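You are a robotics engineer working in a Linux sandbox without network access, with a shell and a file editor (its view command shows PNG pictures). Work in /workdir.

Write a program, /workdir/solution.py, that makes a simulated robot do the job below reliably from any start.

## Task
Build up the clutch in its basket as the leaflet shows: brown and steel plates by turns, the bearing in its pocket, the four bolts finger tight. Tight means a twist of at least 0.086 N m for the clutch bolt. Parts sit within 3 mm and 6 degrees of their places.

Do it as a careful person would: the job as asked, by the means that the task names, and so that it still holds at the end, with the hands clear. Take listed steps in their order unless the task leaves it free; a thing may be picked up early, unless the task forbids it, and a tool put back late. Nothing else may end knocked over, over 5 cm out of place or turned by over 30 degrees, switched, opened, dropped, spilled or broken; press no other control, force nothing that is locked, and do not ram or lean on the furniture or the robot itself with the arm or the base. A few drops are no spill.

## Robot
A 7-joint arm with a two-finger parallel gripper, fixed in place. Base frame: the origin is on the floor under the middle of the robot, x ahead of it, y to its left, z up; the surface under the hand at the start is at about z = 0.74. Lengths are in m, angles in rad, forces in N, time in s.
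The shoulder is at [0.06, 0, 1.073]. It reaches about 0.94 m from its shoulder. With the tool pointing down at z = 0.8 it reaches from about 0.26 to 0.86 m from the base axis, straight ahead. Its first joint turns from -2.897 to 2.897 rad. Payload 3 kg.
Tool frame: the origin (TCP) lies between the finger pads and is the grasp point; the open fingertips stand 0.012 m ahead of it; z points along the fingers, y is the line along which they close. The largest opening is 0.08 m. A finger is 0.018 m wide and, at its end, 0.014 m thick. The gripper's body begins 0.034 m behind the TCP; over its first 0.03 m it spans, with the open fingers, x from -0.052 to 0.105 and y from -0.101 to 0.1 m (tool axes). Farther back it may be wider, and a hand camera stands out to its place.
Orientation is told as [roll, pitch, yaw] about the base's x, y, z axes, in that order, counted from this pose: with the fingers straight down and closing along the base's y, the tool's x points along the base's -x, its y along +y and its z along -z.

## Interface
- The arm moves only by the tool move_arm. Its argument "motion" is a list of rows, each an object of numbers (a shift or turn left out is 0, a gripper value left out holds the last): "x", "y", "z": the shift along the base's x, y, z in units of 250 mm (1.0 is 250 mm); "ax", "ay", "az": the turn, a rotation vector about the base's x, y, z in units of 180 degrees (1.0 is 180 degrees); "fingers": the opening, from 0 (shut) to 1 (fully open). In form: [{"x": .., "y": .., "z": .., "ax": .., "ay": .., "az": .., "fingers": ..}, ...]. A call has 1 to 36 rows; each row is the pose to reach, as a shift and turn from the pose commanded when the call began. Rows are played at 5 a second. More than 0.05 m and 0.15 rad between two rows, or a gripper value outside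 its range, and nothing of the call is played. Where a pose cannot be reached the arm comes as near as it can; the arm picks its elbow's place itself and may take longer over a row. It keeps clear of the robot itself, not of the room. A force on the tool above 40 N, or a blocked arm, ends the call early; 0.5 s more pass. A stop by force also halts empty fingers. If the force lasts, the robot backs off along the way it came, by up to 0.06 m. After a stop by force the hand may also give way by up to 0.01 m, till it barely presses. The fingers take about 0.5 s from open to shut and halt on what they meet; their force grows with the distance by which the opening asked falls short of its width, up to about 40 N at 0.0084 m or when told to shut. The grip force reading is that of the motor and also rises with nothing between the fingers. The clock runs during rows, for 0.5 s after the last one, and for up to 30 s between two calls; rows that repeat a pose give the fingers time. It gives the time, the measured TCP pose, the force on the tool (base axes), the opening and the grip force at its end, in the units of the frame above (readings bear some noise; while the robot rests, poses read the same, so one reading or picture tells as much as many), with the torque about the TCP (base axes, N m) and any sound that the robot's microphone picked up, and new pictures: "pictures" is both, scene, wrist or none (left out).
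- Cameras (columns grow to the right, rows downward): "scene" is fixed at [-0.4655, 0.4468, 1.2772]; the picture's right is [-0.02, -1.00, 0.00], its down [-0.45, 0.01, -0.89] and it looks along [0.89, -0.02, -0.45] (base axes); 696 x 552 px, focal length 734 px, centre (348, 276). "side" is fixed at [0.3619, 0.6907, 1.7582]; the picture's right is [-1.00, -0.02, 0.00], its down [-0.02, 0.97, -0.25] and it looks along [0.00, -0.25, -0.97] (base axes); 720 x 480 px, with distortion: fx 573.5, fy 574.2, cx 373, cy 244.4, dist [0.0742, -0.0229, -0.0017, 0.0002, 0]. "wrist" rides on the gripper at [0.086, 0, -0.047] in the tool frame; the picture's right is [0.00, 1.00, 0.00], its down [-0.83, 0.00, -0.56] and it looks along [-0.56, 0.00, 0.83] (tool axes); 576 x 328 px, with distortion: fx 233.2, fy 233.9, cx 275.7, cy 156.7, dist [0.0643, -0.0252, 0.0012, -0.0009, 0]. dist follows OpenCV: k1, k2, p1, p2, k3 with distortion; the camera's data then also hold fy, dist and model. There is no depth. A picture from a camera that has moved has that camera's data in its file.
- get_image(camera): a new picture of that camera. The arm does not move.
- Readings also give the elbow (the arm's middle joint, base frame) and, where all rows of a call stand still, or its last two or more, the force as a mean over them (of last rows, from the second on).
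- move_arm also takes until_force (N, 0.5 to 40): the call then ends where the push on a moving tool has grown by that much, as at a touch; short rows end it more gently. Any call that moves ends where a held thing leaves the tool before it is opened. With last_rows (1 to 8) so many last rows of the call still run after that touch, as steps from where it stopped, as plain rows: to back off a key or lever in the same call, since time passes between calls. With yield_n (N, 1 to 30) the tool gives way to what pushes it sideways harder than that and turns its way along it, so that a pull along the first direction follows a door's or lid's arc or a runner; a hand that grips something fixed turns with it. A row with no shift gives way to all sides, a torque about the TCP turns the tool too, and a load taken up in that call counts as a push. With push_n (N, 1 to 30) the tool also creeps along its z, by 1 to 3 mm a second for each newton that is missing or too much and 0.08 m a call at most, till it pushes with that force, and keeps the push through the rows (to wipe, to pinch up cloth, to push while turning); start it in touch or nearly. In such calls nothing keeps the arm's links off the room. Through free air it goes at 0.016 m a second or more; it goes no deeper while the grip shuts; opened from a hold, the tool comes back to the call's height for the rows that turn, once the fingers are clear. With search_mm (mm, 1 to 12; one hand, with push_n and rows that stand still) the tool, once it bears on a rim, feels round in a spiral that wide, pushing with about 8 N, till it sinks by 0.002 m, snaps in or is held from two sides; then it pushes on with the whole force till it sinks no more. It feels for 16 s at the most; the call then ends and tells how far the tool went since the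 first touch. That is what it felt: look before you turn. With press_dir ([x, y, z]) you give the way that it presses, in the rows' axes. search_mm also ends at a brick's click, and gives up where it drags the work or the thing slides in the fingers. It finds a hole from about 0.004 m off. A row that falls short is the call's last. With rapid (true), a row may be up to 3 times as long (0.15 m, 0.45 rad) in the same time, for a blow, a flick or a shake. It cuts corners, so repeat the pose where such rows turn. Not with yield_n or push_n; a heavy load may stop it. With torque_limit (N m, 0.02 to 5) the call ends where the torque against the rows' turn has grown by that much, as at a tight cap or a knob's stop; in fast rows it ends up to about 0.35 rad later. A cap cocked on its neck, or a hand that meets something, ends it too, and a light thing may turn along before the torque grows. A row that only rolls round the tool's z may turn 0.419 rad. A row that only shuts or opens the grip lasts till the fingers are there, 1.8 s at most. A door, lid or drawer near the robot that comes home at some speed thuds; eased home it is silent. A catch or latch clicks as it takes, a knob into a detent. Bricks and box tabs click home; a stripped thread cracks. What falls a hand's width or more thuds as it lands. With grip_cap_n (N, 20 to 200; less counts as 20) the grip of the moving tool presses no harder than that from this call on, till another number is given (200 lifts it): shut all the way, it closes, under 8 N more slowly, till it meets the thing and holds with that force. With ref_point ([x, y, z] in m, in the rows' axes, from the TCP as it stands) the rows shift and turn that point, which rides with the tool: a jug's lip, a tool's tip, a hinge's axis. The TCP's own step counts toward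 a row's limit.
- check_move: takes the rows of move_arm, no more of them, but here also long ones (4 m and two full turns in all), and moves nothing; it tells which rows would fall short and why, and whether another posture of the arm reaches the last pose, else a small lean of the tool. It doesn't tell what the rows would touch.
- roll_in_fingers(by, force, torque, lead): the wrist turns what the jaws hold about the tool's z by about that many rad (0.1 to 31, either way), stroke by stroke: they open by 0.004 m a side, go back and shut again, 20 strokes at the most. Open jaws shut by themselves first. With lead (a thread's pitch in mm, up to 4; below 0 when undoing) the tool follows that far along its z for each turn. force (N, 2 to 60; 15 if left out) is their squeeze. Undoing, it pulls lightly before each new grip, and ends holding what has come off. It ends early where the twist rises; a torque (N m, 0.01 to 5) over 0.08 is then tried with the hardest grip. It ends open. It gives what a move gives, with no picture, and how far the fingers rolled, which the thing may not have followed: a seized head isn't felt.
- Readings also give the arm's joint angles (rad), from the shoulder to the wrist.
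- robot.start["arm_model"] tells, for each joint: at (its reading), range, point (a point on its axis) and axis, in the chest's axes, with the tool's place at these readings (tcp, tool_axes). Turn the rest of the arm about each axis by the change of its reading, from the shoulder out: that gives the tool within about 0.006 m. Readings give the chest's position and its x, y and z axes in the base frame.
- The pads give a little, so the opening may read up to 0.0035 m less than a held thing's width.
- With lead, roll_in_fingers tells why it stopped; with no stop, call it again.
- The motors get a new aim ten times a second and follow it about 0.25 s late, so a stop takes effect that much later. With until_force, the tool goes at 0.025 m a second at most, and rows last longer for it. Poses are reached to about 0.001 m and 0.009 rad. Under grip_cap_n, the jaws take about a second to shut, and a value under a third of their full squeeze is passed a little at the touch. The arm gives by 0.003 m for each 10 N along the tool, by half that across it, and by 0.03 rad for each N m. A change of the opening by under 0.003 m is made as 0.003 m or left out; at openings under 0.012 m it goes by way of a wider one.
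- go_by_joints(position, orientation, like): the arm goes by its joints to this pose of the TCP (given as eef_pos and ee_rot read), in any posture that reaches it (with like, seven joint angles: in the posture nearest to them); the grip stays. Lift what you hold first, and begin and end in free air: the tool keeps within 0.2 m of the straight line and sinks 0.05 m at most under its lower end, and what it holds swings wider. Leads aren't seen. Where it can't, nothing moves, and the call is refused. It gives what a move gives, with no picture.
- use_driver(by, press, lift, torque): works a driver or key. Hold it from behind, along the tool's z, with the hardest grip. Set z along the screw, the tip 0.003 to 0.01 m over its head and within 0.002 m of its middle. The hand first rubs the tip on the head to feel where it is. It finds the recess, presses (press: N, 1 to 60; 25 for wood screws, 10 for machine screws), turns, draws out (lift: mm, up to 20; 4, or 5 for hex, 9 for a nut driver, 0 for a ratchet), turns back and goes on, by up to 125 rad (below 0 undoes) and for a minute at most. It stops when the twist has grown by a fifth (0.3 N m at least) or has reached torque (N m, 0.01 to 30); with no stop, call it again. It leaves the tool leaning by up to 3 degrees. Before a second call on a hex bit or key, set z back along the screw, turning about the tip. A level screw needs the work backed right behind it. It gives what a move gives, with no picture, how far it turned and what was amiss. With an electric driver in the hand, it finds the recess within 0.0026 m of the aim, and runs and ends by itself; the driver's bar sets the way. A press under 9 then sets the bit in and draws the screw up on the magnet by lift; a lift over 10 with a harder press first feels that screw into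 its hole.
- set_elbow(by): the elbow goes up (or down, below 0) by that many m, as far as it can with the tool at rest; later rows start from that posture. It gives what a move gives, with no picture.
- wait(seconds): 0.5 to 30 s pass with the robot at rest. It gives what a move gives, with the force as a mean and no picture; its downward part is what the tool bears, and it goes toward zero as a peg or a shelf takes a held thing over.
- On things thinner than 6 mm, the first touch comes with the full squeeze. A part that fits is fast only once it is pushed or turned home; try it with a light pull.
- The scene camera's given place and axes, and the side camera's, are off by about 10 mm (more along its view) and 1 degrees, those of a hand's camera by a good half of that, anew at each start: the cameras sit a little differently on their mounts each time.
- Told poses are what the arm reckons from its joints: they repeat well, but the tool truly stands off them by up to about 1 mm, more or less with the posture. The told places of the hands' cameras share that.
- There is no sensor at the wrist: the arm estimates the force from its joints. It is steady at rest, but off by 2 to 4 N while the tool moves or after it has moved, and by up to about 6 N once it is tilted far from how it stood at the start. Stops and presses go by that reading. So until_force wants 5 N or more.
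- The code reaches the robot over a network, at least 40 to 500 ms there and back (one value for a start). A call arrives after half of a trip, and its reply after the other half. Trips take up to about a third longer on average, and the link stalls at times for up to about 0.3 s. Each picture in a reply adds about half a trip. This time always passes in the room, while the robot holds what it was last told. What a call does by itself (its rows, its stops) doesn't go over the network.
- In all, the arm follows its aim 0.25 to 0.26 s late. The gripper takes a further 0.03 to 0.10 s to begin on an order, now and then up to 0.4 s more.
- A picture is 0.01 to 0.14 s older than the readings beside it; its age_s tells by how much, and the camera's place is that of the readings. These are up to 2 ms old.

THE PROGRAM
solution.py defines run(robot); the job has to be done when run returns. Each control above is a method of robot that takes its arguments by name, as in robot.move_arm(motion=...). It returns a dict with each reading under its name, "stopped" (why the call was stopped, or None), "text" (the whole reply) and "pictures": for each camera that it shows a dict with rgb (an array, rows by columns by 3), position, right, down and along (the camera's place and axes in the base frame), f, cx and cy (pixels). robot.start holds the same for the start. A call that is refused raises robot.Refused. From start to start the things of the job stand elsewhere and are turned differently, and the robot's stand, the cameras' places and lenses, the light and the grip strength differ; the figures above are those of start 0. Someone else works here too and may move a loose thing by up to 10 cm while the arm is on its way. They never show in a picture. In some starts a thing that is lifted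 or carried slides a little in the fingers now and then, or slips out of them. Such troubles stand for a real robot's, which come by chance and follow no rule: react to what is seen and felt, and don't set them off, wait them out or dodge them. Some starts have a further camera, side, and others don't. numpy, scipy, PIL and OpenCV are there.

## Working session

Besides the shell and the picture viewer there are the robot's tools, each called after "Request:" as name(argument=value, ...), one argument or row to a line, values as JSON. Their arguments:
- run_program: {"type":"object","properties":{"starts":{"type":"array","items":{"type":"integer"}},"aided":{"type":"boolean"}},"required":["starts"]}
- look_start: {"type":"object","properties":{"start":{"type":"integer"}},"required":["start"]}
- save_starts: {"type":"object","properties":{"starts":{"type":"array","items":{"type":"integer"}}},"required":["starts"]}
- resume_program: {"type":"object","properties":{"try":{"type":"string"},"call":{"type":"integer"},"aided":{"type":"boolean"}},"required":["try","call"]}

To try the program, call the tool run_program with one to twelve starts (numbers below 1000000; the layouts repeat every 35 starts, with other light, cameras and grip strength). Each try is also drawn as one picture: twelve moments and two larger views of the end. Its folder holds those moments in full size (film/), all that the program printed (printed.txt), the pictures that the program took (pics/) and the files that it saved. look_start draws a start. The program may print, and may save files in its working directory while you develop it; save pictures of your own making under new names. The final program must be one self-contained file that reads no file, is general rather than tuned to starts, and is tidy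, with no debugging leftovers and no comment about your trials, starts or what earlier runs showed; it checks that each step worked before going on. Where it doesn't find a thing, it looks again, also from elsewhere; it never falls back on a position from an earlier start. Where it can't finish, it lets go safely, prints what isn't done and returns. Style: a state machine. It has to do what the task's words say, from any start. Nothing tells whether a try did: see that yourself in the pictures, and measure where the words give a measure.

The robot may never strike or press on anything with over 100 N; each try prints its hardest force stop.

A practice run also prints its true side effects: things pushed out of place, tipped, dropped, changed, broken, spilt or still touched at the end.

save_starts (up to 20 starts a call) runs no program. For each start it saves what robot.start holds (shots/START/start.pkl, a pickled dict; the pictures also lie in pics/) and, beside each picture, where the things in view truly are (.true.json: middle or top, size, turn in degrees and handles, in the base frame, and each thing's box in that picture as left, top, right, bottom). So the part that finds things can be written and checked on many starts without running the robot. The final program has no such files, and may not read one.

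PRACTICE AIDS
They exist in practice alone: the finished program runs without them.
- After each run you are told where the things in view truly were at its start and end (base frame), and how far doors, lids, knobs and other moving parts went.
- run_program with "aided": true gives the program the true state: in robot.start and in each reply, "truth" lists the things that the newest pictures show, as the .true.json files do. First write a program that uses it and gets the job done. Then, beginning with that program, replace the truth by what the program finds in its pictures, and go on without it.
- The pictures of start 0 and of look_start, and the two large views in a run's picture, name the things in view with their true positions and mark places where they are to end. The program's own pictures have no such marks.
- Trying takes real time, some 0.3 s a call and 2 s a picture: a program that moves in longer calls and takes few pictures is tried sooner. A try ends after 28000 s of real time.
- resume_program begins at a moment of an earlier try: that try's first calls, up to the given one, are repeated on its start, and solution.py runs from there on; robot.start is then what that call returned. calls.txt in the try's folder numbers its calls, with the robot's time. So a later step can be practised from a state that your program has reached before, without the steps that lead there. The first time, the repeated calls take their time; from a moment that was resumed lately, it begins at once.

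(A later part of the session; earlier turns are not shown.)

```bash
cd /workdir/dev; cat src/h_find.py src/e_kinds.py src/c_parts.py
```

```text
# ----------------------------------------------------------- finding parts

RAIL_TOP, RAIL_INNER, RAIL_OUTER, RACK_FLOOR = 10 * MM, 23 * MM, 29 * MM, 3.5 * MM


def spot(bench, views, kind, around=None):
    """The places at which the views show the colour of a kind, the likeliest first."""
    centre, half = (bench.basket.p, BENCH_HALF) if around is None else (around, kind.radius + 0.04)
    scores = []
    for height in (7 * MM, 21 * MM) if kind is BOLT else (10 * MM,):
        plan = Plan(Pose([*centre[:2], bench.height + height], bench.basket.R), half, half, 1.5 * MM)
        radii = length(plan.grid(kind.radius + 0.012, kind.radius + 0.012))
        beyond = np.maximum(kind.inner - radii, radii - kind.radius)
        face, border = beyond <= 0, (beyond > 2 * MM) & (beyond < 10 * MM)
        total, weight = 0, 1e-3
        for view in views:
            colours, seen = view.colours_at(plan.points)
            seen &= apart(plan.points, bench.basket.p) > 0.058
            likeness, ground = kind.colour(colours), np.maximum(colours.green(), colours.wood())
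            trust = plan.means(1, seen, face) ** 4 * unit(view.camera.p - plan.points)[..., 2] ** 6
            total += trust * (plan.means(likeness, seen, face) - plan.means(likeness, seen, border)) \
                * plan.means(0.3 + 0.7 * ground, seen, border)
            weight += trust
        scores.append(total / weight * bench.holds(plan.points))
    score = np.max(scores, axis=0)
    peaks = score == ndimage.maximum_filter(score, int(1.2 * kind.radius / plan.cell) + 5)
    peaks &= (score > 0.12) & (apart(plan.points, bench.basket.p) > 0.063)
    return list(plan.points[peaks][np.argsort(-score[peaks])])


def on_its_side(place, towards, rise=0.0):
    """A slender part whose top points `towards` a heading and whose foot rises by an angle."""
    return Pose(place, turn(Z * towards) @ turn(Y * (np.pi / 2 + rise)))


def postures(kind, ground):
    """The poses in which a part may rest around a point of the bench, and their doubt."""
    headings = np.arange(12) * 30 * DEG
    if kind is BOLT:
        lying = [on_its_side(ground + Z * 7.4 * MM - level(h) * 4.5 * MM, h, 11 * DEG)
                 for h in headings]
        return [(lying, spread(3, 0.1, 0.3, 15)),
                ([Pose(ground + Z * BOLT_RACK_TOP)], spread(3, 0.5, 1, 1)),
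                ([pose.shifted(Z * 4 * MM) for pose in lying], spread(3, 3, 10, 15))]
    if kind is SPRING:
        lying = [on_its_side(ground + Z * kind.radius, h) for h in headings[:6]]
        return [(lying, spread(3, 0.5, 1, 15)),
                ([Pose(ground + Z * kind.foot)], spread(3, 0.3, 0.3, 1))]
    yaws = np.arange(0, 2 * np.pi / kind.symmetry, 15 * DEG) if kind.symmetry else [0]
    flat = [flat_pose(ground + Z * (kind.foot + height), yaw)
            for yaw in yaws for height in (0, RAIL_TOP)]
    tilt = np.arctan(RAIL_TOP / (1.4 * kind.radius))
    tilted = [Pose(ground + Z * (kind.foot + 0.7 * RAIL_TOP), turn(level(h) * tilt) @ turn(Z * yaw))
              for yaw in yaws for h in headings[::2]]
    groups = [(flat, spread(3, 0.7, 0.4, 8)), (tilted, spread(3, 3, 5, 8))]
    if kind is LIFTER:
        groups += [([pose @ kind.turned_over for pose in poses], doubt) for poses, doubt in groups]
    if kind is BEARING:
        on_edge = [on_its_side(ground + Z * kind.radius + level(h) * 5 * MM, h) for h in headings[:6]]
        groups.append((on_edge, spread(4, 0.7, 1, 15)))
    return groups


def tell_faces(views, fit, covers):
    """The lifter's fit, or that with its faces changed if the pocket's rim speaks for it."""
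    def evidence(fit):
        rim = fit_shape(views, POCKET, fit.pose, spread(0.2, 0.2, 0.3, 0.3), (1.5,), covers)
        print(f"   pocket {rim.quality:.2f} n {rim.count} q {fit.quality:.2f} tilt {fit.pose.tilt / DEG:.0f}")  #DEV
        return (rim.quality - 0.2) * rim.count

    other = fit_shape(views, LIFTER.shape, fit.pose @ LIFTER.turned_over, spread(1, 1, 2, 2),
                      (2, 1.5), covers)
    return max((fit, other), key=evidence)


def measure(bench, views, kind, place):
    """The fit of the part that the views show near a place; None if there is none."""
    places = sorted(spot(bench, views, kind, place), key=lambda p: apart(p, place) > 0.02)
    if not places:
        return None
    options, best = dict(covers=bench.covers, colour=kind.body_colour), None
    for guesses, doubt in postures(kind, np.r_[places[0][:2], bench.height]):
        rough = best_fit(views, kind.shape, guesses, doubt, (7, 4, 2.5), **options)
        fit = fit_shape(views, kind.shape, rough.pose, doubt, (3, 2, 1.5), **options)
        if best is None or fit.quality > best.quality + 0.04:
            best = fit
    if kind is LIFTER and best.quality > kind.quality:
        best = tell_faces(views, best, bench.covers)
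    print(f"   measure {kind.name} q {best.quality:.2f} at {bench.basket.inverse()(best.pose.p) * 1e3} tilt {best.pose.tilt / DEG:.1f}")  #DEV
    on_the_bench = bench.holds(best.pose.p + bench.basket.R[:, 0] * kind.radius / 2)
    return best if best.quality > kind.quality and on_the_bench else None


def sight(bench, kind, count):
    """The poses of up to `count` parts that the overview shows, the easiest first."""
    fits = []
    for place in spot(bench, bench.overview, kind)[:7]:
        showing = [view for view in bench.overview if view.shows(view.project(place[None]))[0]]
        showing.sort(key=lambda view: length(view.camera.p - place))
        fit = measure(bench, showing[:2], kind, place) if showing else None
        if fit is not None and all(apart(fit.pose.p, other.pose.p) > kind.radius for other in fits):
            fits.append(fit)
    best = sorted(fits, key=lambda fit: -fit.quality)[:count]
    return sorted((fit.pose for fit in best), 
                  key=lambda pose: apart(pose.p, SHOULDER) + 0.15 * (pose.tilt > 3 * DEG))


def all_turns(kind):
    """Turns of a part, some 25 degrees apart, that look unlike each other."""
    one_sided = kind in (LIFTER, BOLT)
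    yaws = np.arange(0, 360 / kind.symmetry, 22.5) * DEG if kind.symmetry else [0]
    for tilt in np.arange(0, 181 if one_sided else 91, 22.5) * DEG:
        count = max(round(14 * np.sin(tilt)), 1)
        for k, yaw in itertools.product(range(count), yaws):
            yield turn(level(2 * np.pi * k / count) * tilt) @ turn(Z * yaw)


def stray_guesses(bench, views, kind):
    """Poses on and around the basket in which a part's edges would part its colour from others.

    The views are thrown into one grid of the room, where they agree on true surfaces.
    """
    cell = 1.25 * MM if kind.radius < 20 * MM else 2.3 * MM
    plan = Plan(bench.basket, 0.11, 0.11, cell)
    layers = [plan.points + Z * height for height in np.arange(0, 0.105, cell)]
    free = np.dstack([bench.distance(layer, bench.built) > -kind.radius / 3 for layer in layers])
    likeness = np.zeros(free.shape, np.float32)
    for view, (k, layer) in itertools.product(views, enumerate(layers)):
        colours, seen = view.colours_at(layer)
        likeness[..., k] += kind.colour(colours) * seen
    size = [fft.next_fast_len(count + 8, real=True) for count in free.shape]
    spectrum, found = fft.rfftn(likeness, size), []
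    for R in all_turns(kind):
        stencil = np.zeros(size, np.float32)
        for side in (1, -1):
            probes = (kind.shape.points - side * cell * kind.shape.sides) @ R.T
            np.add.at(stencil, tuple(np.round(-probes / cell).astype(int).T), side)
        score = fft.irfftn(spectrum * fft.rfftn(stencil), size)[tuple(map(slice, free.shape))] * free
        i, j, k = np.unravel_index(score.argmax(), score.shape)
        found.append((score.max(), Pose(layers[k][i, j], bench.basket.R @ R)))
    return [pose for _, pose in sorted(found, key=lambda guess: -guess[0])[:40]]


def find_stray(bench, views, kind):
    """The fit of a part that has fallen on or against the basket; None if there is none."""
    def best_fits(guesses):
        fits = [fit_shape(views, kind.shape, guess, spread(4, 4, 10, 10), (7, 5, 3, 2, 1.5),
                          bench.built, kind.body_colour) for guess in guesses]
        fits = [fit for fit in fits if fit.count > 0.8 * len(kind.shape.points)]
        return sorted(fits, key=lambda fit: -fit.quality)[:3]

    poses = [fit.pose for fit in best_fits(stray_guesses(bench, views, kind))]
    if kind is LIFTER:
        poses += [pose @ kind.turned_over for pose in poses]
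    steps = np.vstack([np.zeros(6), np.eye(6), -np.eye(6)]) * spread(4, 4, 12, 12)
    for fit in best_fits(pose.nudged(step) for pose in poses for step in steps)[:1]:
        print(f"   stray {kind.name} q {fit.quality:.2f} n {fit.count} at {bench.basket.inverse()(fit.pose.p) * 1e3} tilt {fit.pose.tilt / DEG:.1f}")  #DEV
        if fit.quality > 0.95 * kind.quality:
            return tell_faces(views, fit, bench.built) if kind is LIFTER else fit
    return None


def measure_hold(view, kind, hold):
    """The fit of a held part in tool axes; it may have slid or turned between the pads."""
    doubt = np.array([1.5 * MM, 0.7 * MM, 1.5 * MM, 1 * DEG, 2.5 * DEG, 1.5 * DEG])
    slid = [hold.nudged(np.array([x * MM, 0, z * MM, 0, pitch * DEG, 0]))
            for x, z, pitch in itertools.product((-5, 0, 5), (-2, 2, 6), (-10, 0, 10))]
    same, other = (best_fit([view], kind.shape, guesses, doubt, colour=kind.body_colour)
                   for guesses in ([hold], slid))
    print(f"   hold same {same.quality:.2f} n {same.count} other {other.quality:.2f} n {other.count} {other.pose.step_from(hold) * 1e3}")  #DEV
    return other if same.quality < 0.95 * kind.quality and other.quality > same.quality + 0.15 else same


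def height_over_seat(bench, views, seat):
    """How far above its seat the views show a part; None if they do not show it there."""
    kind, seated = seat.kind, bench.basket @ flat_pose(seat.place)
    guesses = [seated.shifted(Z * z * MM) for z in np.arange(-5, 16)]
    fit = best_fit(views, kind.shape, guesses, spread(0.5, 0.5, 0.3, 0.5), (2, 1.5),
                   bench.covers[3:] if kind.ring else (), Colours.red if kind is SPRING else None)
    print(f"   seated q {fit.quality:.2f} n {fit.count} off {fit.pose.step_from(seated) * 1e3}")  #DEV
    if kind.ring and face_likeness(bench, views, kind, seated) < 0.45:
        return None
    least = kind.quality * (0.75 if kind.ring or kind is PRESSURE else 1)    # the wall shades these
    return fit.pose.p[2] - seated.p[2] if fit.quality > least else None


def face_likeness(bench, views, kind, pose):
    """How far the face of a plate in the basket has the colour of its kind."""
    face, likeness = pose(arc(39.5 * MM, count=48)[:, 0]), []
    for view in views:
        colours, seen = view.colours_at(face)
        for solid in bench.covers[3:]:
            seen &= ~solid.hides(face, view.camera.p)
        likeness += list((colours.wood() if kind is BROWN else 1 - colours.wood())[seen])
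    print(f"   face {np.mean(likeness or [0]):.2f} n {len(likeness)}")  #DEV
    return np.mean(likeness or [0])


def find_rack(bench, views, part):
    """The pose of the rack under a plate, with x along its rails; None if it lies on none."""
    plan = Plan(flat_pose([*part.p[:2], bench.height + RAIL_TOP]), 0.12, 0.12, 1.5 * MM)
    points, evidence = part.inverse()(plan.points), 0
    for view in views:
        ray = part.inverse()(view.camera.p) - points
        behind_plate = np.abs(length(points - ray * points[..., 2:] / ray[..., 2:]) - 0.0395) < 0.0075
        colours, seen = view.colours_at(plan.points)
        bare = np.maximum(colours.green(), colours.black()) * (1 - colours.wood())
        evidence += (colours.wood() - colours.brown() - 2 * bare) * (seen & ~behind_plate) / len(views)
    patch, best = plan.grid(0.06, 0.06), (0.1, None)
    for yaw in np.arange(0, 180, 3) * DEG:
        along, across, _ = np.moveaxis(np.abs(patch @ turn(Z * yaw)), -1, 0)
        inside = ramp(along, 0.046, 0.044) * ramp(across - RAIL_OUTER, MM, -MM)
        score = plan.means(evidence, np.ones_like(evidence), inside)
        score *= (length(plan.local) < 0.075) & (np.abs(plan.local @ level(yaw + np.pi / 2)) < 0.06)
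        if score.max() > best[0]:
            best = score.max(), flat_pose(plan.points.reshape(-1, 3)[score.argmax()] - Z * RAIL_TOP, yaw)
    if best[1] is not None: print(f"   rack {best[0]:.2f} at {bench.basket.inverse()(best[1].p) * 1e3} yaw {wrap(best[1].yaw - bench.basket.yaw, np.pi) / DEG:.0f}")  #DEV
    return best[1]


def rack_solids(rack):
    """The rails and the floor of a rack, if there is one."""
    spans = [(-RAIL_OUTER, -RAIL_INNER, RAIL_TOP), (RAIL_INNER, RAIL_OUTER, RAIL_TOP),
             (-RAIL_OUTER, RAIL_OUTER, RACK_FLOOR)]
    return [block((-1, a, -1), (1, b, top)).placed(rack) for a, b, top in spans if rack]


# ---------------------------------------------------------- kinds of parts

@dataclass(eq=False)
class Kind:
    """How a kind of part looks and how it is held.  Heights count from its shape's origin."""
    name: str
    shape: Shape
    colour: object     # of the ring that it shows from above
    symmetry: int      # how many of its turns are alike; 0 if it is round
    quality: float     # the least with which a fit counts as this part
    inner: float       # radii of that ring
    radius: float
    foot: float        # how far down it reaches
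    tips: float        # the height of the fingertips that hold it
    width: float       # the opening at which they meet it
    room: float        # the opening with which they pass it

    @property
    def ring(self):
        """Whether it is held from inside."""
        return self.room < self.width

    @property
    def slender(self):
        """Whether it can lie on its side."""
        return self.radius < 10 * MM

    @property
    def turned_over(self):
        """Where a flat part is, in its own axes, once it has changed its faces' places."""
        return Pose(-Z * self.foot, turn(X * np.pi))

    @property
    def body_colour(self):
        """The colour that tells its outline from other edges, if it has such a one."""
        return self.colour if self.slender else None


def kind_of_part(*traits, **sizes):
    return Kind(*traits, **{name: size * MM for name, size in sizes.items()})


BROWN = kind_of_part("brown plate", brown_plate_shape(), Colours.brown, 8, 0.5,
                     inner=33.4, radius=45.8, foot=3, tips=-5.5, width=41.1, room=31)
STEEL = kind_of_part("steel plate", steel_plate_shape(), Colours.grey, 8, 0.56,
                     inner=33, radius=45, foot=2, tips=-5.5, width=34.6, room=26)
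PRESSURE = kind_of_part("pressure plate", pressure_plate_shape(), Colours.grey, 4, 0.56,
                        inner=0, radius=45, foot=5, tips=6, width=23, room=34)
SPRING = kind_of_part("spring", spring_shape(), Colours.red, 0, 0.4,
                      inner=0, radius=8.3, foot=12, tips=3, width=15.8, room=25)
LIFTER = kind_of_part("lifter plate", lifter_shape(), Colours.gold, 4, 0.6,
                      inner=0, radius=33, foot=6, tips=-5, width=42.9, room=54)
BEARING = kind_of_part("bearing", bearing_shape(), Colours.grey, 0, 0.55,
                       inner=0, radius=13, foot=10, tips=-4.5, width=24.7, room=34)
BOLT = kind_of_part("bolt", bolt_shape(), Colours.black, 0, 0.32,
                    inner=0, radius=7, foot=12.3, tips=6.5, width=11.5, room=22)


@dataclass(eq=False)
class Seat:
    """Where a part goes, in the basket's axes."""
    kind: Kind
    place: np.ndarray    # of its origin
    guided: float        # from this height down it is guided and may be let go
    floor: float         # the fingers have to stay above this

    @property
    def obstacles(self):
        return [*BASKET_FOOT, prism(0.052, -1, min(self.floor, WALL_TOP)),
                prism(0.035, -1, self.floor), *BASKET_POSTS]

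    @property
    def filled(self):
        """The room that its part takes up above the basket's wall, with all that is under it."""
        top = self.place[2] + self.kind.shape.points[:, 2].max()
        if self.kind is LIFTER:
            return [prism(17.6 * MM, -1, top), *(prism(9.6 * MM, -1, top, post) for post in POSTS)]
        radius = 12 * MM if self.kind is PRESSURE else self.kind.radius
        return [prism(radius, -1, top, self.place)] if top > WALL_TOP else []


def seat_for(kind, height, guided, floor, post=ORIGIN):
    return Seat(kind, post + Z * height * MM, guided * MM, floor * MM)


SEATS = [    # in the leaflet's order
    *(seat_for(STEEL if k % 2 else BROWN, 29.6 + 2.5 * k - 0.5 * (k % 2), 52, 43) for k in range(7)),
    seat_for(PRESSURE, 49.4, 77, 50),
    *(seat_for(SPRING, 61.3, 83, 62.3, post) for post in POSTS),
    seat_for(LIFTER, 79, 81.5, 62.3),
    seat_for(BEARING, 85, 87, 78.5),
    *(seat_for(BOLT, 78.4, 87, 84.5, post) for post in POSTS[[0, 2, 1, 3]])]
BORE = seat_for(BOLT, 85, 94.5, 89)      # the bearing's bore, in which a bolt is stood upright


# ------------------------------------------------------- the clutch's parts

POSTS = 25 * MM * level((45 + 90 * np.arange(4)) * DEG)
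POST_RADIUS, POST_TOP = 5 * MM, 78.4 * MM
WALL_TOP, BEARING_TOP = 50 * MM, 85 * MM
BASE_HALF = 61.7 * MM
BOLT_TIP, BOLT_FLANGE, BOLT_TOP = -12.3 * MM, 1.5 * MM, 10.5 * MM   # from under the flange
ORIGIN = np.zeros(3)


def basket_shape():
    sides = repeated(4, mirrored(line((BASE_HALF, 20 * MM), (BASE_HALF, BASE_HALF), 10)))
    heads = repeated(4, arc(3.8 * MM, (54 * MM, 54 * MM, 0), count=8))
    walls = repeated(8, arc(51.1 * MM, start=12.5 * DEG, end=32.5 * DEG, count=7))
    tops = repeated(4, arc(POST_RADIUS, POSTS[0], count=14), hole(3.03 * MM, POSTS[0], 12))
    wall = block((0.0445, -0.0115, 0.02), (0.0495, 0.0115, 0.0495))
    solids = [prism(0.058, 0.008, 0.018), prism(0.0495, 0.018, 0.021), prism(0.031, 0.02, 0.04)]
    solids += [prism(4.5 * MM, 0.04, POST_TOP, post, 8) for post in POSTS]
    solids += [wall.placed(flat_pose(ORIGIN, (22.5 + 45 * k) * DEG)) for k in range(8)]
    rims = [(sides, 7.5 * MM, 1), (heads, 11.2 * MM, 1), (walls, WALL_TOP, 1),
            (walls, 19 * MM, -1), (tops, POST_TOP, 1)]
    return Shape(rims, [(post, POST_RADIUS, 0.052, POST_TOP) for post in POSTS], solids)


def brown_plate_shape():
    return Shape([(repeated(
        8, arc(45.8 * MM, start=11 * DEG, end=34 * DEG, count=6),
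        arc(33.4 * MM, start=45 * DEG, end=0, count=7),
        line((51.4 * MM, -6.9 * MM), (51.4 * MM, 6.9 * MM)),
        mirrored(line((46 * MM, -6.9 * MM), (51 * MM, -6.9 * MM), 3))), 0, 1)])


def steel_plate_shape():
    return Shape([(repeated(
        8, arc(45 * MM, end=45 * DEG, count=9),
        arc(33.7 * MM, start=35.5 * DEG, end=9.5 * DEG, count=5),
        line((30.2 * MM, 3.65 * MM), (30.2 * MM, -3.65 * MM), 3),
        mirrored(line((30.3 * MM, -3.65 * MM), (32.8 * MM, -3.65 * MM), 3))), 0, 1)])


def pressure_plate_shape():
    face = np.r_[arc(45.2 * MM, count=60), repeated(4, hole(5.5 * MM, POSTS[0]))]
    boss = np.r_[arc(12 * MM), hole(7 * MM)]
    return Shape([(face, 0, 1), (boss, 13.1 * MM, 1)], solids=[prism(11.3 * MM, 0, 13 * MM)])


def lifter_shape():
    end = 24.9 * MM * X
    arm = np.r_[arc(9.6 * MM, end, -90 * DEG, 90 * DEG, 10), hole(5.4 * MM, end, 12),
                mirrored(line((16 * MM, -9.6 * MM), (25 * MM, -9.6 * MM), 3))]
    face = repeated(4, arm @ turn(Z * 45 * DEG).T, arc(17.6 * MM, start=-0.2, end=0.2, count=3))
    return Shape([(np.r_[face, hole(13.2 * MM)], 0, 1), (hole(8.7 * MM), -4.2 * MM, 1),
                  (np.r_[face, hole(8.7 * MM)], -6 * MM, -1)])


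def bearing_shape():
    face = np.r_[arc(12.8 * MM), hole(10.7 * MM, count=24), arc(7.5 * MM, count=16), hole(4.7 * MM)]
    return Shape([(face, 0, 1), (face, -10 * MM, -1)])


def spring_shape():
    outer, inner = arc(8.2 * MM), hole(6.2 * MM)
    rims = [(np.r_[outer, inner], 11 * MM * up, up) for up in (1, -1)]
    return Shape(rims, [(ORIGIN, 8.27 * MM, -12 * MM, 12 * MM)], [prism(7.8 * MM, -0.011, 0.011)])


def bolt_shape():
    head, flange, shank = 6.6 * MM, 7.5 * MM, 2.9 * MM
    rims = [(arc(head), BOLT_TOP, 1), (arc(flange), BOLT_FLANGE - 0.5 * MM, 1),
            (arc(flange), 0, -1), (arc(2.3 * MM, count=12), BOLT_TIP, -1)]
    barrels = [(ORIGIN, head, BOLT_FLANGE, BOLT_TOP), (ORIGIN, shank, BOLT_TIP, 0)]
    solids = [prism(radius - 0.2 * MM, low, high) for _, radius, low, high in barrels]
    return Shape(rims, barrels, solids + [prism(flange - 0.3 * MM, 0, BOLT_FLANGE)], creases=False)


POCKET = Shape([(hole(13.2 * MM, count=24), 0, 1)])      # of the lifter
BASKET = basket_shape()
BASKET_FOOT = [block((-0.062, -0.062, -1), (0.062, 0.062, 0.008)), prism(0.0595, -1, 0.0195),
               *(prism(4.5 * MM, -1, 0.0115, 3.055 * post, 6) for post in POSTS)]
BASKET_POSTS = [prism(POST_RADIUS, -1, POST_TOP, post, 8) for post in POSTS]
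BASKET_BULK = [*BASKET_FOOT, prism(0.052, -1, WALL_TOP), prism(0.035, -1, 0.09)]
```

```bash
cd /workdir/dev; cat u4.py; cat D.py; cat R.py; cat ed.py; cat lg.sh; cat dl.sh; cat flip.py; cat resume.py; cat done.py
```

```text
from D import *
import time,_all
out=[]
_all.print=lambda a:out.append(a) if 'grasp' in a else None
def show(bench,V,k,name,p):
    seats=[x for x in SEATS if x.kind is k][:1]; B=bench.basket
    t=time.time(); g=plan_grasp(bench,V,k,p,None,seats,[])
    if g is None and k is BEARING: p=p@k.turned_over; g=plan_grasp(bench,V,k,p,None,seats,[])
    line='%s %s %s'%(k.name[:6],name,g and ' '.join(out[-1].split()[2:]).replace('obstruction','ob')+' RL %d x %.0f'%(righting_lean(g.hold)/DEG,g.hold.p[0]*1e3))
    if g and not g.final:
        q=plan_put_down(bench,k,p,g,[])
        if q: h=q@g.hold.inverse(); line+=' | put %s tilt %.0f low %.0f lean %.0f tw %.0f'%((B.inverse()(q.p)*1e3).round(),q.tilt/DEG,(q(k.shape.points)[:,2].min()-bench.height)*1e3,angle_between(h.axis,-Z)/DEG,twist_of(h)/DEG)
        else: line+=' NO PLACE'
    print(line,'%.0fs'%(time.time()-t),flush=True)
C=pickle.load(open('cases.pkl','rb')); cur=None
for n,(name,kn,idx,p,tilt) in enumerate(C):
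    kind=KIND[kn]
    if kind.ring or not(length(p[:2])<105 or 40<tilt<179 or tilt>170 and kind is LIFTER) or p[2]<-50: continue
    if cur!=name: r=Run(name); cur=name
    done=next(i for i,s in enumerate(SEATS) if s.kind is kind)
    ns=[i for i,m in enumerate(re.finditer(r'survey t (\d+)\n(.*?)(choose|recover) t', r.log, re.S)) if int(re.search(r'\[view (\d+)',m.group(2)).group(1))>idx[-1]]
    bench=r.bench(ns[0] if ns else -1,done); V=r[idx]
    f=find_stray(bench,V,kind) if length(p[:2])<105 else measure(bench,(V:=sorted([v for v in bench.overview if v.shows(v.project(r.basket(p*MM)[None]))[0]],key=lambda v:length(v.camera.p-r.basket(p*MM)))[:2]),kind,r.basket(p*MM))
    if f: show(bench,V,kind,'%s %s t%d'%(name[-2:],p.astype(int),tilt),f.pose)
    else: print(name,p,'not measured')
# dataset of basket searches: run, kind, done, views, true middle, true tilt
from R import *
def cases(pattern):
    out=[]
    for name in runs(pattern):
        r=Run(name); last=None
        for m in re.finditer(r'search_basket t \d+\n((?:   .*\n)*)', r.log):
            idx=[int(i) for i in re.findall(r'\[view (\d+)\]',m.group(1))]
            k=re.search(r'TRUTH search_basket (.*?) \[(.*?)\] tilt (\d+)',m.group(1))
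            if not k or len(idx)<5: continue
            kind=next(x for x in (LIFTER,BEARING,SPRING,BOLT,STEEL,PRESSURE,BROWN) if x.name.split()[0].replace('brown','friction') in k.group(1))
            p=np.array(list(map(float,k.group(2).split())))
            if last is not None and length(p-last)<3: continue
            last=p; out.append((name,kind.name,idx,p,int(k.group(3))))
    return out
KIND={k.name:k for k in (BROWN,STEEL,PRESSURE,SPRING,LIFTER,BEARING,BOLT)}
if __name__=='__main__':
    C=cases('029_*'); pickle.dump(C,open('cases.pkl','wb'))
    for kind in ('lifter plate','bearing'):
        print(kind,sum(c[1]==kind for c in C)); print('; '.join('%s %s t%d'%(c[0][-2:],c[3].astype(int),c[4]) for c in C if c[1]==kind and length(c[3][:2])<105))
# lazy access to a run's views
from S import *
import re, sys, _all
class Run:
    def __init__(self, name):
        d = pickle.load(open('/workdir/runs/%s/log.pkl' % name, 'rb'))
        self.L = d['views']; self.basket = flat_pose(d['extra'][0], d['extra'][1])
        self.log = open('/workdir/runs/%s/log.txt' % name).read()
    def __getitem__(self, i):
        if not isinstance(i, int): return [self[k] for k in i]
        p = dict(self.L[i]); p['rgb'] = cv2.imdecode(p['jpg'], cv2.IMREAD_COLOR)
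        return mkview(p, Pose(*p['mount']))
    def bench(self, n=0, done=0):
        bench = Bench(self.basket)
        m = list(re.finditer(r'survey t (\d+)\n(.*?)(choose|recover) t', self.log, re.S))[n]
        bench.idx = [int(i) for i in re.findall(r'\[view (\d+)\]', m.group(2))]
        bench.overview = self[bench.idx]; bench.find_ends()
        for s in SEATS[:done]: bench.built += bench.placed(s.filled)
        return bench
    def truth(self, i, key):
        t = self.L[i]['truth']; t = t if isinstance(t, list) else sum((list(v) for v in t.values()), [])
        return [((self.basket.inverse()(np.array(x['centre'])) * 1e3).round(1), x.get('tilt', 0)) for x in t if key in x['name']]
def runs(pattern): return [r.split('/')[-1] for r in sorted(glob.glob('/workdir/runs/' + pattern))]
def sub(f,a,b):
    f='/workdir/dev/src/'+f
    s=open(f).read(); assert s.count(a)==1,(f,a,s.count(a)); open(f,'w').write(s.replace(a,b))
#!/bin/bash
# lg.sh RUN : condensed log
r=$(ls -d /workdir/runs/$1* | awk '{print length, $0}' | sort -n | head -1 | cut -d' ' -f2)
grep -v -E '^   \[(t|view) ' $r/log.txt | grep -v -E '^(choose|examine|carry|check_hold|set_in|verify) t' | sed 's/  */ /g'
#!/bin/bash
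# dl.sh RUN : drop log
awk '/^DROP/{on=1} /\[view/{gsub(/[^0-9]/,""); v=$0; next} on&&/^DROP|TRUTH (search|examine)|stray|Setback|grasp cost|^put_down|measure .* q 0\.[5-9]|hover|seated/{ if ($0~/TRUTH search|grasp cost/) print $0" #"v; else print}' /workdir/runs/$1/log.txt | grep -v 'for a test\|does not sit\|seated' | sed 's/  */ /g; s/ plate//; s/TRUTH \(search_basket\|examine\) \(lifter\|release bearing\|pressure\|clutch [a-z]*\)/T/; s/obstruction/ob/; s/grasp cost/G/; s/ own [^ ]*//; s/ moved.*//' | cut -c1-120
def _tr(job, tag):
    job.arm.view(in_hand=False)
    truth = LOG[-1]['truth']; truth = truth if isinstance(truth, list) else sum((list(v) for v in truth.values()), [])
    for x in truth:
        if job.kind.name.split()[0] in x['name']:
            say(tag, len(LOG) - 1, (job.bench.basket.inverse()(np.array(x['centre'])) * 1e3).round(), 'tilt', x.get('tilt', 0), 'thought', (job.bench.basket.inverse()(job.held(-Z * job.kind.foot / 2)) * 1e3).round(), round(job.held.tilt / DEG))
_put = Job.put_down
def put_down(self):
    _tr(self, 'lifted')
    _let = self.let_go
    def let_go():
        _tr(self, 'down'); self.arm.set_fingers(self.arm.opening + 7 * MM); _tr(self, 'opened'); _let(); _tr(self, 'left')
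    self.let_go = let_go
    try: return _put(self)
    finally: del self.let_go
Job.put_down = put_down
MAX_SETBACKS = 2
_run = run
def run(robot):
    r = robot.wait(seconds=0.5)
    r['pictures'] = robot.get_image(camera='wrist')['pictures']
    class R:
        start = r
        def __getattr__(self, k): return getattr(robot, k)
    global SEATS
    _init = Job.__init__
    def init(self, robot):
        _init(self, robot); self.todo = self.todo[DONE:UNTIL]
    Job.__init__ = init
    _run(R())
DONE, UNTIL = 12, 13
```

```bash
cd /workdir/dev; cat src/a_geometry.py src/b_shapes.py src/d_vision.py
```

```text
"""Builds up the clutch in its basket, in the order of the leaflet.

The hand camera finds the parts by their colours and measures them by fitting
outline models to the edges in its pictures.  A state machine takes each part
through the same states: find, pick, check the hold, fit, verify.
"""
import contextlib
import itertools
from dataclasses import dataclass, field

import cv2
import numpy as np
from scipy import fft, ndimage
from scipy.optimize import least_squares
from scipy.spatial.transform import Rotation

MM = 0.001
DEG = np.pi / 180
X, Y, Z = np.eye(3)


# ---------------------------------------------------------------- geometry

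def turn(vector):
    return Rotation.from_rotvec(vector).as_matrix()


def turn_vector(matrix):
    return Rotation.from_matrix(matrix).as_rotvec()


def length(vector):
    return np.linalg.norm(vector, axis=-1)


def unit(vector):
    return vector / np.maximum(length(vector), 1e-12)[..., None]


def wrap(angle, period=2 * np.pi):
    return (angle + period / 2) % period - period / 2


def heading(vector):
    return np.arctan2(vector[1], vector[0])


def level(angle):
    """Level unit vector(s) with the given heading."""
    return np.stack([np.cos(angle), np.sin(angle), np.zeros_like(angle)], axis=-1)


def angle_between(a, b):
    return np.arctan2(length(np.cross(a, b)), np.dot(a, b))


def swing(a, b):
    """The shortest rotation that takes direction a to direction b."""
    return turn(unit(np.cross(a, b)) * angle_between(a, b))


def apart(a, b):
    """Distance as seen from above."""
    return length((np.asarray(a) - b)[..., :2])


class Pose:
    """A rigid placement.  pose @ pose chains them, pose(points) places points."""

    def __init__(self, p=(0, 0, 0), R=np.eye(3)):
        self.p = np.array(p, float)
        self.R = np.array(R, float)

    def __matmul__(self, other):
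        return Pose(self(other.p), self.R @ other.R)

    def __call__(self, points):
        return np.asarray(points) @ self.R.T + self.p

    def inverse(self):
        return Pose(-self.R.T @ self.p, self.R.T)

    def shifted(self, shift):
        return Pose(self.p + shift, self.R)

    def nudged(self, step):
        return Pose(self.p + step[:3], turn(step[3:]) @ self.R)

    def spun(self, angle):
        """Turned about its own z axis."""
        return Pose(self.p, self.R @ turn(Z * angle))

    def step_from(self, other):
        return np.r_[self.p - other.p, turn_vector(self.R @ other.R.T)]

    @property
    def axis(self):
        return self.R[:, 2]

    @property
    def yaw(self):
        return heading(self.R[:, 0])

    @property
    def tilt(self):
        return angle_between(self.axis, Z)


def flat_pose(p, yaw=0.0):
    return Pose(p, turn(Z * yaw))


def hand_turn(yaw, lean=0.0):
    """Tool axes: fingers down, the camera facing `yaw`; lean > 0 raises the camera."""
    return turn(Z * yaw) @ np.diag([-1.0, 1.0, -1.0]) @ turn(Y * lean)


class Solid:
    """A convex body, as the planes that bound it."""

    def __init__(self, normals, offsets):
        self.normals, self.offsets = np.asarray(normals, float), np.asarray(offsets, float)

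    def placed(self, pose):
        normals = self.normals @ pose.R.T
        return Solid(normals, self.offsets + normals @ pose.p)

    def distance(self, points):
        """A lower bound of the points' distance; negative inside."""
        return (points @ self.normals.T - self.offsets).max(axis=-1)

    def hides(self, points, eye):
        height = points @ self.normals.T - self.offsets + 0.3 * MM
        rate = (eye - points) @ self.normals.T
        crossing = -height / np.where(np.abs(rate) < 1e-12, 1e-12, rate)
        enter = np.where(rate < 0, crossing, 0).max(axis=1)
        leave = np.where(rate >= 0, crossing, 1).min(axis=1)
        return np.maximum(enter, 0) < leave


def prism(radius, bottom, top, centre=(0, 0, 0), sides=16):
    normals = level(np.arange(sides) * 2 * np.pi / sides)
    return Solid(np.vstack([normals, Z, -Z]), np.r_[radius + normals @ centre, top, -bottom])


def block(low, high):
    return Solid(np.vstack([np.eye(3), -np.eye(3)]), np.r_[high, -np.array(low)])


def arc(radius, centre=(0, 0, 0), start=0.0, end=2 * np.pi, count=24):
    """Points and outward normals of an arc; it runs clockwise round a hole."""
    radial = level(start + (end - start) * (np.arange(count) + 0.5) / count)
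    return np.stack([centre + radius * radial, np.sign(end - start) * radial], axis=1)


def hole(radius, centre=(0, 0, 0), count=16):
    return arc(radius, centre, 2 * np.pi, 0.0, count)


def line(a, b, count=4):
    """Points and outward normals of a straight edge that has the body on its left."""
    a, b = np.r_[a, 0], np.r_[b, 0]
    points = a + np.outer((np.arange(count) + 1) / (count + 1), b - a)
    return np.stack([points, np.tile(unit(np.cross(b - a, Z)), (count, 1))], axis=1)


def mirrored(*curves):
    curve = np.concatenate(curves)
    return np.concatenate([curve, curve * [1, -1, 1]])


def repeated(times, *curves):
    curve = np.concatenate(curves)
    return np.concatenate([curve @ turn(Z * 2 * np.pi * k / times).T for k in range(times)])


class Shape:
    """The edges of a thing in its own axes.

    rims are (curve, height, facing): edges between a side and a face that looks
    up (1) or down (-1).  barrels are (centre, radius, bottom, top): cylinders,
    whose outline depends on where they are seen from.  solids hide edges.
    Without creases, only the silhouette counts; without barrels, only faces do.
    """

    def __init__(self, rims, barrels=(), solids=(), creases=True):
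        self.points = np.concatenate([curve[:, 0] + Z * z for curve, z, _ in rims])
        self.sides = np.concatenate([curve[:, 1] for curve, _, _ in rims])
        self.faces = np.concatenate([np.tile(Z * up, (len(curve), 1)) for curve, _, up in rims])
        self.barrels, self.solids, self.creases = barrels, solids, creases

    def outline(self, eye):
        """Edge points seen from `eye`, their tangents, and their way out of the body."""
        side_seen = np.sum((eye - self.points) * self.sides, axis=1) > 0
        face_seen = np.sum((eye - self.points) * self.faces, axis=1) > 0
        seen = side_seen | face_seen if self.creases else side_seen ^ face_seen
        seen = seen if self.barrels else face_seen
        points, tangents = [self.points[seen]], [np.cross(Z, self.sides[seen])]
        outward = [((self.sides + self.faces) * (side_seen ^ face_seen)[:, None])[seen]]
        for centre, radius, bottom, top in self.barrels:
            if apart(eye, centre) > radius:
                spread = np.arccos(radius / apart(eye, centre))
                for radial in level(heading(eye - centre) + np.array([-spread, spread])):
                    heights = np.linspace(bottom, top, 10)[1:-1]
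                    points.append(centre + radius * radial + np.outer(heights, Z))
                    tangents.append(np.tile(Z, (len(heights), 1)))
                    outward.append(np.tile(radial, (len(heights), 1)))
        points, tangents, outward = map(np.concatenate, (points, tangents, outward))
        seen = np.ones(len(points), bool)
        for solid in self.solids:
            seen &= ~solid.hides(points, eye)
            if not self.creases:
                seen &= ~solid.hides(points, 2 * points - eye)
        return points[seen], tangents[seen], outward[seen]


# ------------------------------------------------------------------ seeing

FINGERTIP = 12 * MM                # ahead of the TCP
FINGER_WIDTH, FINGER_THICKNESS = 18 * MM, 14 * MM
FINGER_SECTIONS = MM * np.array([  # z, half width, inner and outer face beyond the opening
    [12, 9, 0, 14], [-8, 9, 0, 15], [-8, 9, 7, 16], [-26, 10.5, 17, 26], [-36, 10.5, 12, 26]])
EDGE_CHANNELS = np.array([[1 / 3, 1 / 3, 1 / 3], [1.0, -1.0, 0.0], [0.0, -1.0, 1.0]])


def finger_sections(opening, side):
    """Corners of the cross sections of a finger, in tool axes."""
    return np.array([[[x, side * (opening / 2 + y), z] for x in (-half, half) for y in faces]
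                     for z, half, *faces in FINGER_SECTIONS])


def ramp(value, none, full):
    return np.clip((value - none) / (full - none), 0, 1)


def bench_colour(rgb):
    """Log colour of the green bench in a picture: the reference for all other colours."""
    log = np.log(cv2.blur(rgb, (5, 5))[::3, ::3].reshape(-1, 3) + 4)
    over_red, over_blue = log[:, 1] - log[:, 0], log[:, 1] - log[:, 2]
    green = (over_red + over_blue > 0.3) & (over_red > 0.1) & (over_blue > 0)
    return np.median(log[green] if green.sum() > 50 else log, axis=0)


class Colours:
    """How far (0 to 1) pixels have each of the colours that occur on the bench."""

    def __init__(self, rgb, reference):
        log = np.log(np.maximum(rgb, 0) + 4) - reference
        self.r, self.b = log[..., 0] - log[..., 1], log[..., 2] - log[..., 1]
        self.light = log[..., 1]

    def green(self):
        return ramp(np.hypot(self.r, self.b), 0.2, 0.1)

    def blue(self):
        return ramp(self.b - 0.8 * self.r, 0.05, 0.18) * ramp(self.b, 0.14, 0.24)

    def grey(self):
        neutral = ramp(np.hypot(self.r - 0.27, self.b - 0.15), 0.2, 0.09)
        return neutral * ramp(self.light, -0.55, -0.3)

    def black(self):
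        return ramp(self.light, -0.15, -0.5) * ramp(np.abs(self.r - 0.32), 0.27, 0.14) \
            * ramp(np.abs(self.b - 0.14), 0.24, 0.12)

    def gold(self):
        return ramp(-self.b - 1.3 * self.r, -0.36, -0.22) * ramp(self.r, 0.12, 0.22)

    def wood(self):
        return ramp(self.r - self.b, 0.25, 0.42) * ramp(self.r, 1.05, 0.9) * (1 - self.gold())

    def brown(self):
        return self.wood() * ramp(self.r - 0.3 * self.light, 0.4, 0.55)

    def red(self):
        return ramp(self.r + self.b, 0.55, 0.95)


class View:
    """A picture of the hand camera, with the pose and opening of the hand."""

    def __init__(self, picture, tool, opening, mount):
        self.rgb = picture["rgb"].astype(np.float32)
        self.smooth = cv2.GaussianBlur(self.rgb, (0, 0), 0.6)
        self.reference = bench_colour(self.rgb)
        self.focal = np.array([picture["f"], picture.get("fy", picture["f"])])
        self.centre = np.array([picture["cx"], picture["cy"]])
        self.distortion = np.array(picture.get("dist", np.zeros(5)), float)
        self.tool, self.opening = tool, opening
        self.set_mount(mount)

    def set_mount(self, mount):
        self.camera = self.tool @ mount
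        covered = np.zeros(self.rgb.shape[:2], np.uint8)
        for side in (-1, 1):
            corners = self.project(self.tool(finger_sections(self.opening, side)))
            for pair in zip(corners, corners[1:]):
                hull = cv2.convexHull(np.vstack(pair).round().astype(np.int32))
                cv2.fillConvexPoly(covered, hull, 1)
        covered[[0, -1]] = covered[:, [0, -1]] = 1
        self.clear = 1 - cv2.dilate(covered, np.ones((5, 5), np.uint8))

    def project(self, points):
        local = (points - self.camera.p) @ self.camera.R
        depth = np.maximum(local[..., 2], 1e-4)
        x, y = local[..., 0] / depth, local[..., 1] / depth
        k1, k2, p1, p2, k3 = self.distortion
        r2 = np.minimum(x * x + y * y, 2.6)
        gain = 1 + r2 * (k1 + r2 * (k2 + r2 * k3)) + 2 * np.clip(p1 * y + p2 * x, -0.1, 0.1)
        pixels = np.stack([x * gain + p2 * r2, y * gain + p1 * r2], axis=-1) * self.focal
        return np.clip(pixels + self.centre, -9999, 9999)

    def sample(self, image, pixels, method=cv2.INTER_LINEAR):
        shape = pixels.shape[:-1] + image.shape[2:]
        if not pixels.size:
            return np.zeros(shape, image.dtype)
        grid = pixels.reshape(-1, *pixels.shape[-2:]).astype(np.float32)
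        return cv2.remap(image, grid, None, method).reshape(shape)

    def shows(self, pixels):
        return self.sample(self.clear, pixels, cv2.INTER_NEAREST) > 0

    def colours_at(self, points):
        """The colours seen towards points of the room, and which points are in view."""
        pixels = self.project(points)
        return Colours(self.sample(self.smooth, pixels), self.reference), self.shows(pixels)


@dataclass
class Edges:
    """Model points paired with the picture edges found beside them."""
    view: View
    points: np.ndarray
    normals: np.ndarray
    targets: np.ndarray
    weights: np.ndarray

    def errors(self, pose):
        return np.sum((self.targets - self.view.project(pose(self.points))) * self.normals, axis=1)

    def slopes(self, pose):
        """How far each point moves across its edge for a nudge of the pose."""
        camera, points = self.view.camera, pose(self.points)
        local = (points - camera.p) @ camera.R
        along = -np.sum(self.normals * local[:, :2], axis=1) / local[:, 2]
        shift = np.c_[self.normals, along] * (self.view.focal[0] / local[:, 2:]) @ camera.R.T
        return np.c_[shift, np.cross(points - pose.p, shift)]


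def seen_outline(view, shape, pose, covers=()):
    """The outline that a view can show: model points, pixels, normals, which bound the body."""
    points, tangents, outward = shape.outline(pose.inverse()(view.camera.p))
    pixels = view.project(pose(points))
    along = view.project(pose(points + tangents * 1e-4)) - pixels
    normals = unit(along[:, ::-1] * [1, -1])
    way_out = np.sum((view.project(pose(points + outward * 1e-4)) - pixels) * normals, axis=1)
    normals[way_out < 0] *= -1
    seen = view.shows(pixels)
    for solid in covers:
        seen &= ~solid.hides(pose(points), view.camera.p)
    return points[seen], pixels[seen], normals[seen], way_out[seen] != 0


def find_edges(view, shape, pose, reach, covers=(), colour=None):
    """Looks up to `reach` pixels across the outline for the most fitting edges."""
    points, pixels, normals, bounding = seen_outline(view, shape, pose, covers)
    if not len(points):
        return Edges(view, points, normals, pixels, np.zeros(0))
    steps = np.arange(-reach - 1.5, reach + 1.6, 0.5)
    across = pixels[:, None] + steps[:, None] * normals[:, None]
    along = (normals[:, ::-1] * [1, -1])[:, None]
    profile = sum(view.sample(view.smooth, across + k * along) for k in (-1, 0, 1)) / 3
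    brightness = profile.mean(axis=(1, 2))[:, None] + 20
    rise = length((profile[:, 3:-1] - profile[:, 1:-3]) @ EDGE_CHANNELS.T) / brightness
    before, peak, after = rise[:, :-2], rise[:, 1:-1], rise[:, 2:]
    merit = np.where((peak >= before) & (peak > after), peak ** 2 / (peak ** 2 + 0.06 ** 2), 0)
    if colour is not None:
        likeness = colour(Colours(profile, view.reference))
        drop = likeness[:, :-6] - likeness[:, 6:]
        merit[bounding] *= np.clip(0.15 + 3 * drop[bounding], 0, 1)
    best = np.argmax(merit * np.exp(-0.5 * (steps[3:-3] / reach) ** 2), axis=1)
    chosen = np.arange(len(points)), best
    bend = np.minimum(before[chosen] - 2 * peak[chosen] + after[chosen], -1e-9)
    offset = steps[3:-3][best] + np.clip(0.25 * (before[chosen] - after[chosen]) / bend, -0.5, 0.5)
    return Edges(view, points, normals, pixels + offset[:, None] * normals, merit[chosen])


@dataclass(eq=False)
class Fit:
    pose: Pose
    quality: float            # share of the visible outline that lies on edges
    count: int                # outline points in view
    information: np.ndarray   # inverse covariance of the pose, from the pictures alone


def spread(xy, z, tilt, yaw):
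    """Uncertainty of a pose, in mm and degrees."""
    return np.array([xy * MM, xy * MM, z * MM, tilt * DEG, tilt * DEG, yaw * DEG])


def fit_shape(views, shape, guess, doubt, reaches=(5, 3, 2, 1.5), covers=(), colour=None):
    """Moves a shape from `guess`, which is uncertain by `doubt`, onto the edges in the views."""
    pose, prior = guess, np.diag(doubt ** -2.0)
    for reach in reaches:
        found = [find_edges(view, shape, pose, reach, covers, colour) for view in views]
        merits = np.concatenate([edges.weights for edges in found])
        for tolerance in reach * np.array([1.0, 0.6, 0.4, 0.4]):
            errors = np.concatenate([edges.errors(pose) for edges in found])
            slopes = np.concatenate([edges.slopes(pose) for edges in found])
            weights = merits / (1 + (errors / tolerance) ** 2) ** 2 / (0.5 * reach) ** 2
            information = slopes.T @ (slopes * weights[:, None])
            pull = slopes.T @ (weights * errors) - prior @ pose.step_from(guess)
            pose = pose.nudged(np.linalg.solve(information + prior, pull))
    quality = np.sum(merits * np.exp(-0.5 * (errors / 0.7) ** 2)) / max(len(merits), 20)
    return Fit(pose, float(quality), len(merits), information)


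def best_fit(views, shape, guesses, doubt, *options, **named):
    fits = [fit_shape(views, shape, guess, doubt, *options, **named) for guess in guesses]
    return max(fits, key=lambda fit: fit.quality)


def slide_onto_edges(view, shape, guess, reach, covers=()):
    """Shifts a pose across the view, by up to `reach` pixels, to where its outline fits best."""
    _, pixels, normals, _ = seen_outline(view, shape, guess, covers)
    if not len(pixels):
        return guess
    channels = np.log(cv2.GaussianBlur(view.rgb, (0, 0), 1.2) + 20) @ EDGE_CHANNELS.T
    slopes = [slope.astype(np.float32) for slope in np.gradient(channels, axis=(1, 0))]
    steps = np.arange(-reach, reach + 0.1, 1.5)
    shifts = np.array(list(itertools.product(steps, steps)))
    rise = length(sum(view.sample(slope, shifts[:, None] + pixels) * normals[:, [axis]]
                      for axis, slope in enumerate(slopes)))
    best = shifts[np.argmax(np.mean(rise / (rise + 0.04), axis=1))]
    depth = view.camera.inverse()(guess(shape.points.mean(axis=0)))[2]
    return guess.shifted(view.camera.R[:, :2] @ (best / view.focal * depth))


class Plan:
    """A level grid of points in the room, on which pictures are compared with stencils."""

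    def __init__(self, frame, half_x, half_y, cell):
        self.frame, self.cell = frame, cell
        self.local = self.grid(half_x, half_y)
        self.points = frame(self.local)

    def grid(self, *halves):
        x, y = (np.arange(-round(h / self.cell), round(h / self.cell) + 1) for h in halves)
        return np.stack(np.broadcast_arrays(x[:, None], y, 0), axis=-1) * self.cell

    def means(self, values, weights, stencil):
        """The weighted mean of `values` under a stencil, for each place of its middle."""
        kernel = (stencil / stencil.sum()).astype(np.float32)
        total, weight = (cv2.filter2D(layer.astype(np.float32), -1, kernel,
                                      borderType=cv2.BORDER_CONSTANT)
                         for layer in (values * weights, weights))
        return total / np.maximum(weight, 0.6)


def find_basket(view, height):
    """The best place for a square blue base under a round grey body, and how well it fits."""
    plan = Plan(flat_pose([*view.tool.p[:2], height + 7 * MM]), 0.45, 0.45, 2.5 * MM)
    colours, seen = view.colours_at(plan.points)
    blue, green = colours.blue(), colours.green()
    patch = plan.grid(0.11, 0.11)
    body = plan.means(np.maximum(colours.grey(), colours.black()), seen, length(patch) < 0.055)
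    best = 0.0, None
    for yaw in np.arange(0, 90, 3) * DEG:
        square = np.abs(patch @ turn(Z * yaw)).max(axis=-1) - BASE_HALF
        corners = plan.means(blue - green, seen, (square < 0) & (length(patch) > 0.063))
        border = plan.means(green - blue, seen, (square > 0) & (square < 10 * MM))
        score = body * np.maximum(corners, 0) * np.maximum(border, 0)
        if score.max() > best[0]:
            place = plan.points.reshape(-1, 3)[score.argmax()]
            best = float(score.max()), flat_pose([*place[:2], height], yaw)
    return best


def solve_mount(views, fits, mount, basket, told):
    """The camera's mount and the basket's pose that explain the fits of several views best."""
    seen = [view.camera.inverse() @ fit.pose for view, fit in zip(views, fits)]
    arm_noise = np.diag(spread(0.3, 0.3, 0.08, 0.08) ** 2)
    scales = [np.linalg.cholesky(np.linalg.inv(np.linalg.inv(fit.information) + arm_noise)).T
              for fit in fits]

    def errors(step):
        trial_mount, trial_basket = mount.nudged(step[:6]), basket.nudged(step[6:])
        terms = [scale @ (view.tool @ trial_mount @ pose).step_from(trial_basket)
                 for view, pose, scale in zip(views, seen, scales)]
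        return np.concatenate([*terms, trial_mount.step_from(told) / spread(6, 6, 0.7, 0.7),
                               trial_basket.axis[:2] / (0.03 * DEG)])

    step = least_squares(errors, np.zeros(12), x_scale=MM, loss="soft_l1", f_scale=2.0).x
    basket = basket.nudged(step[6:])
    return mount.nudged(step[:6]), flat_pose(basket.p, basket.yaw)
```

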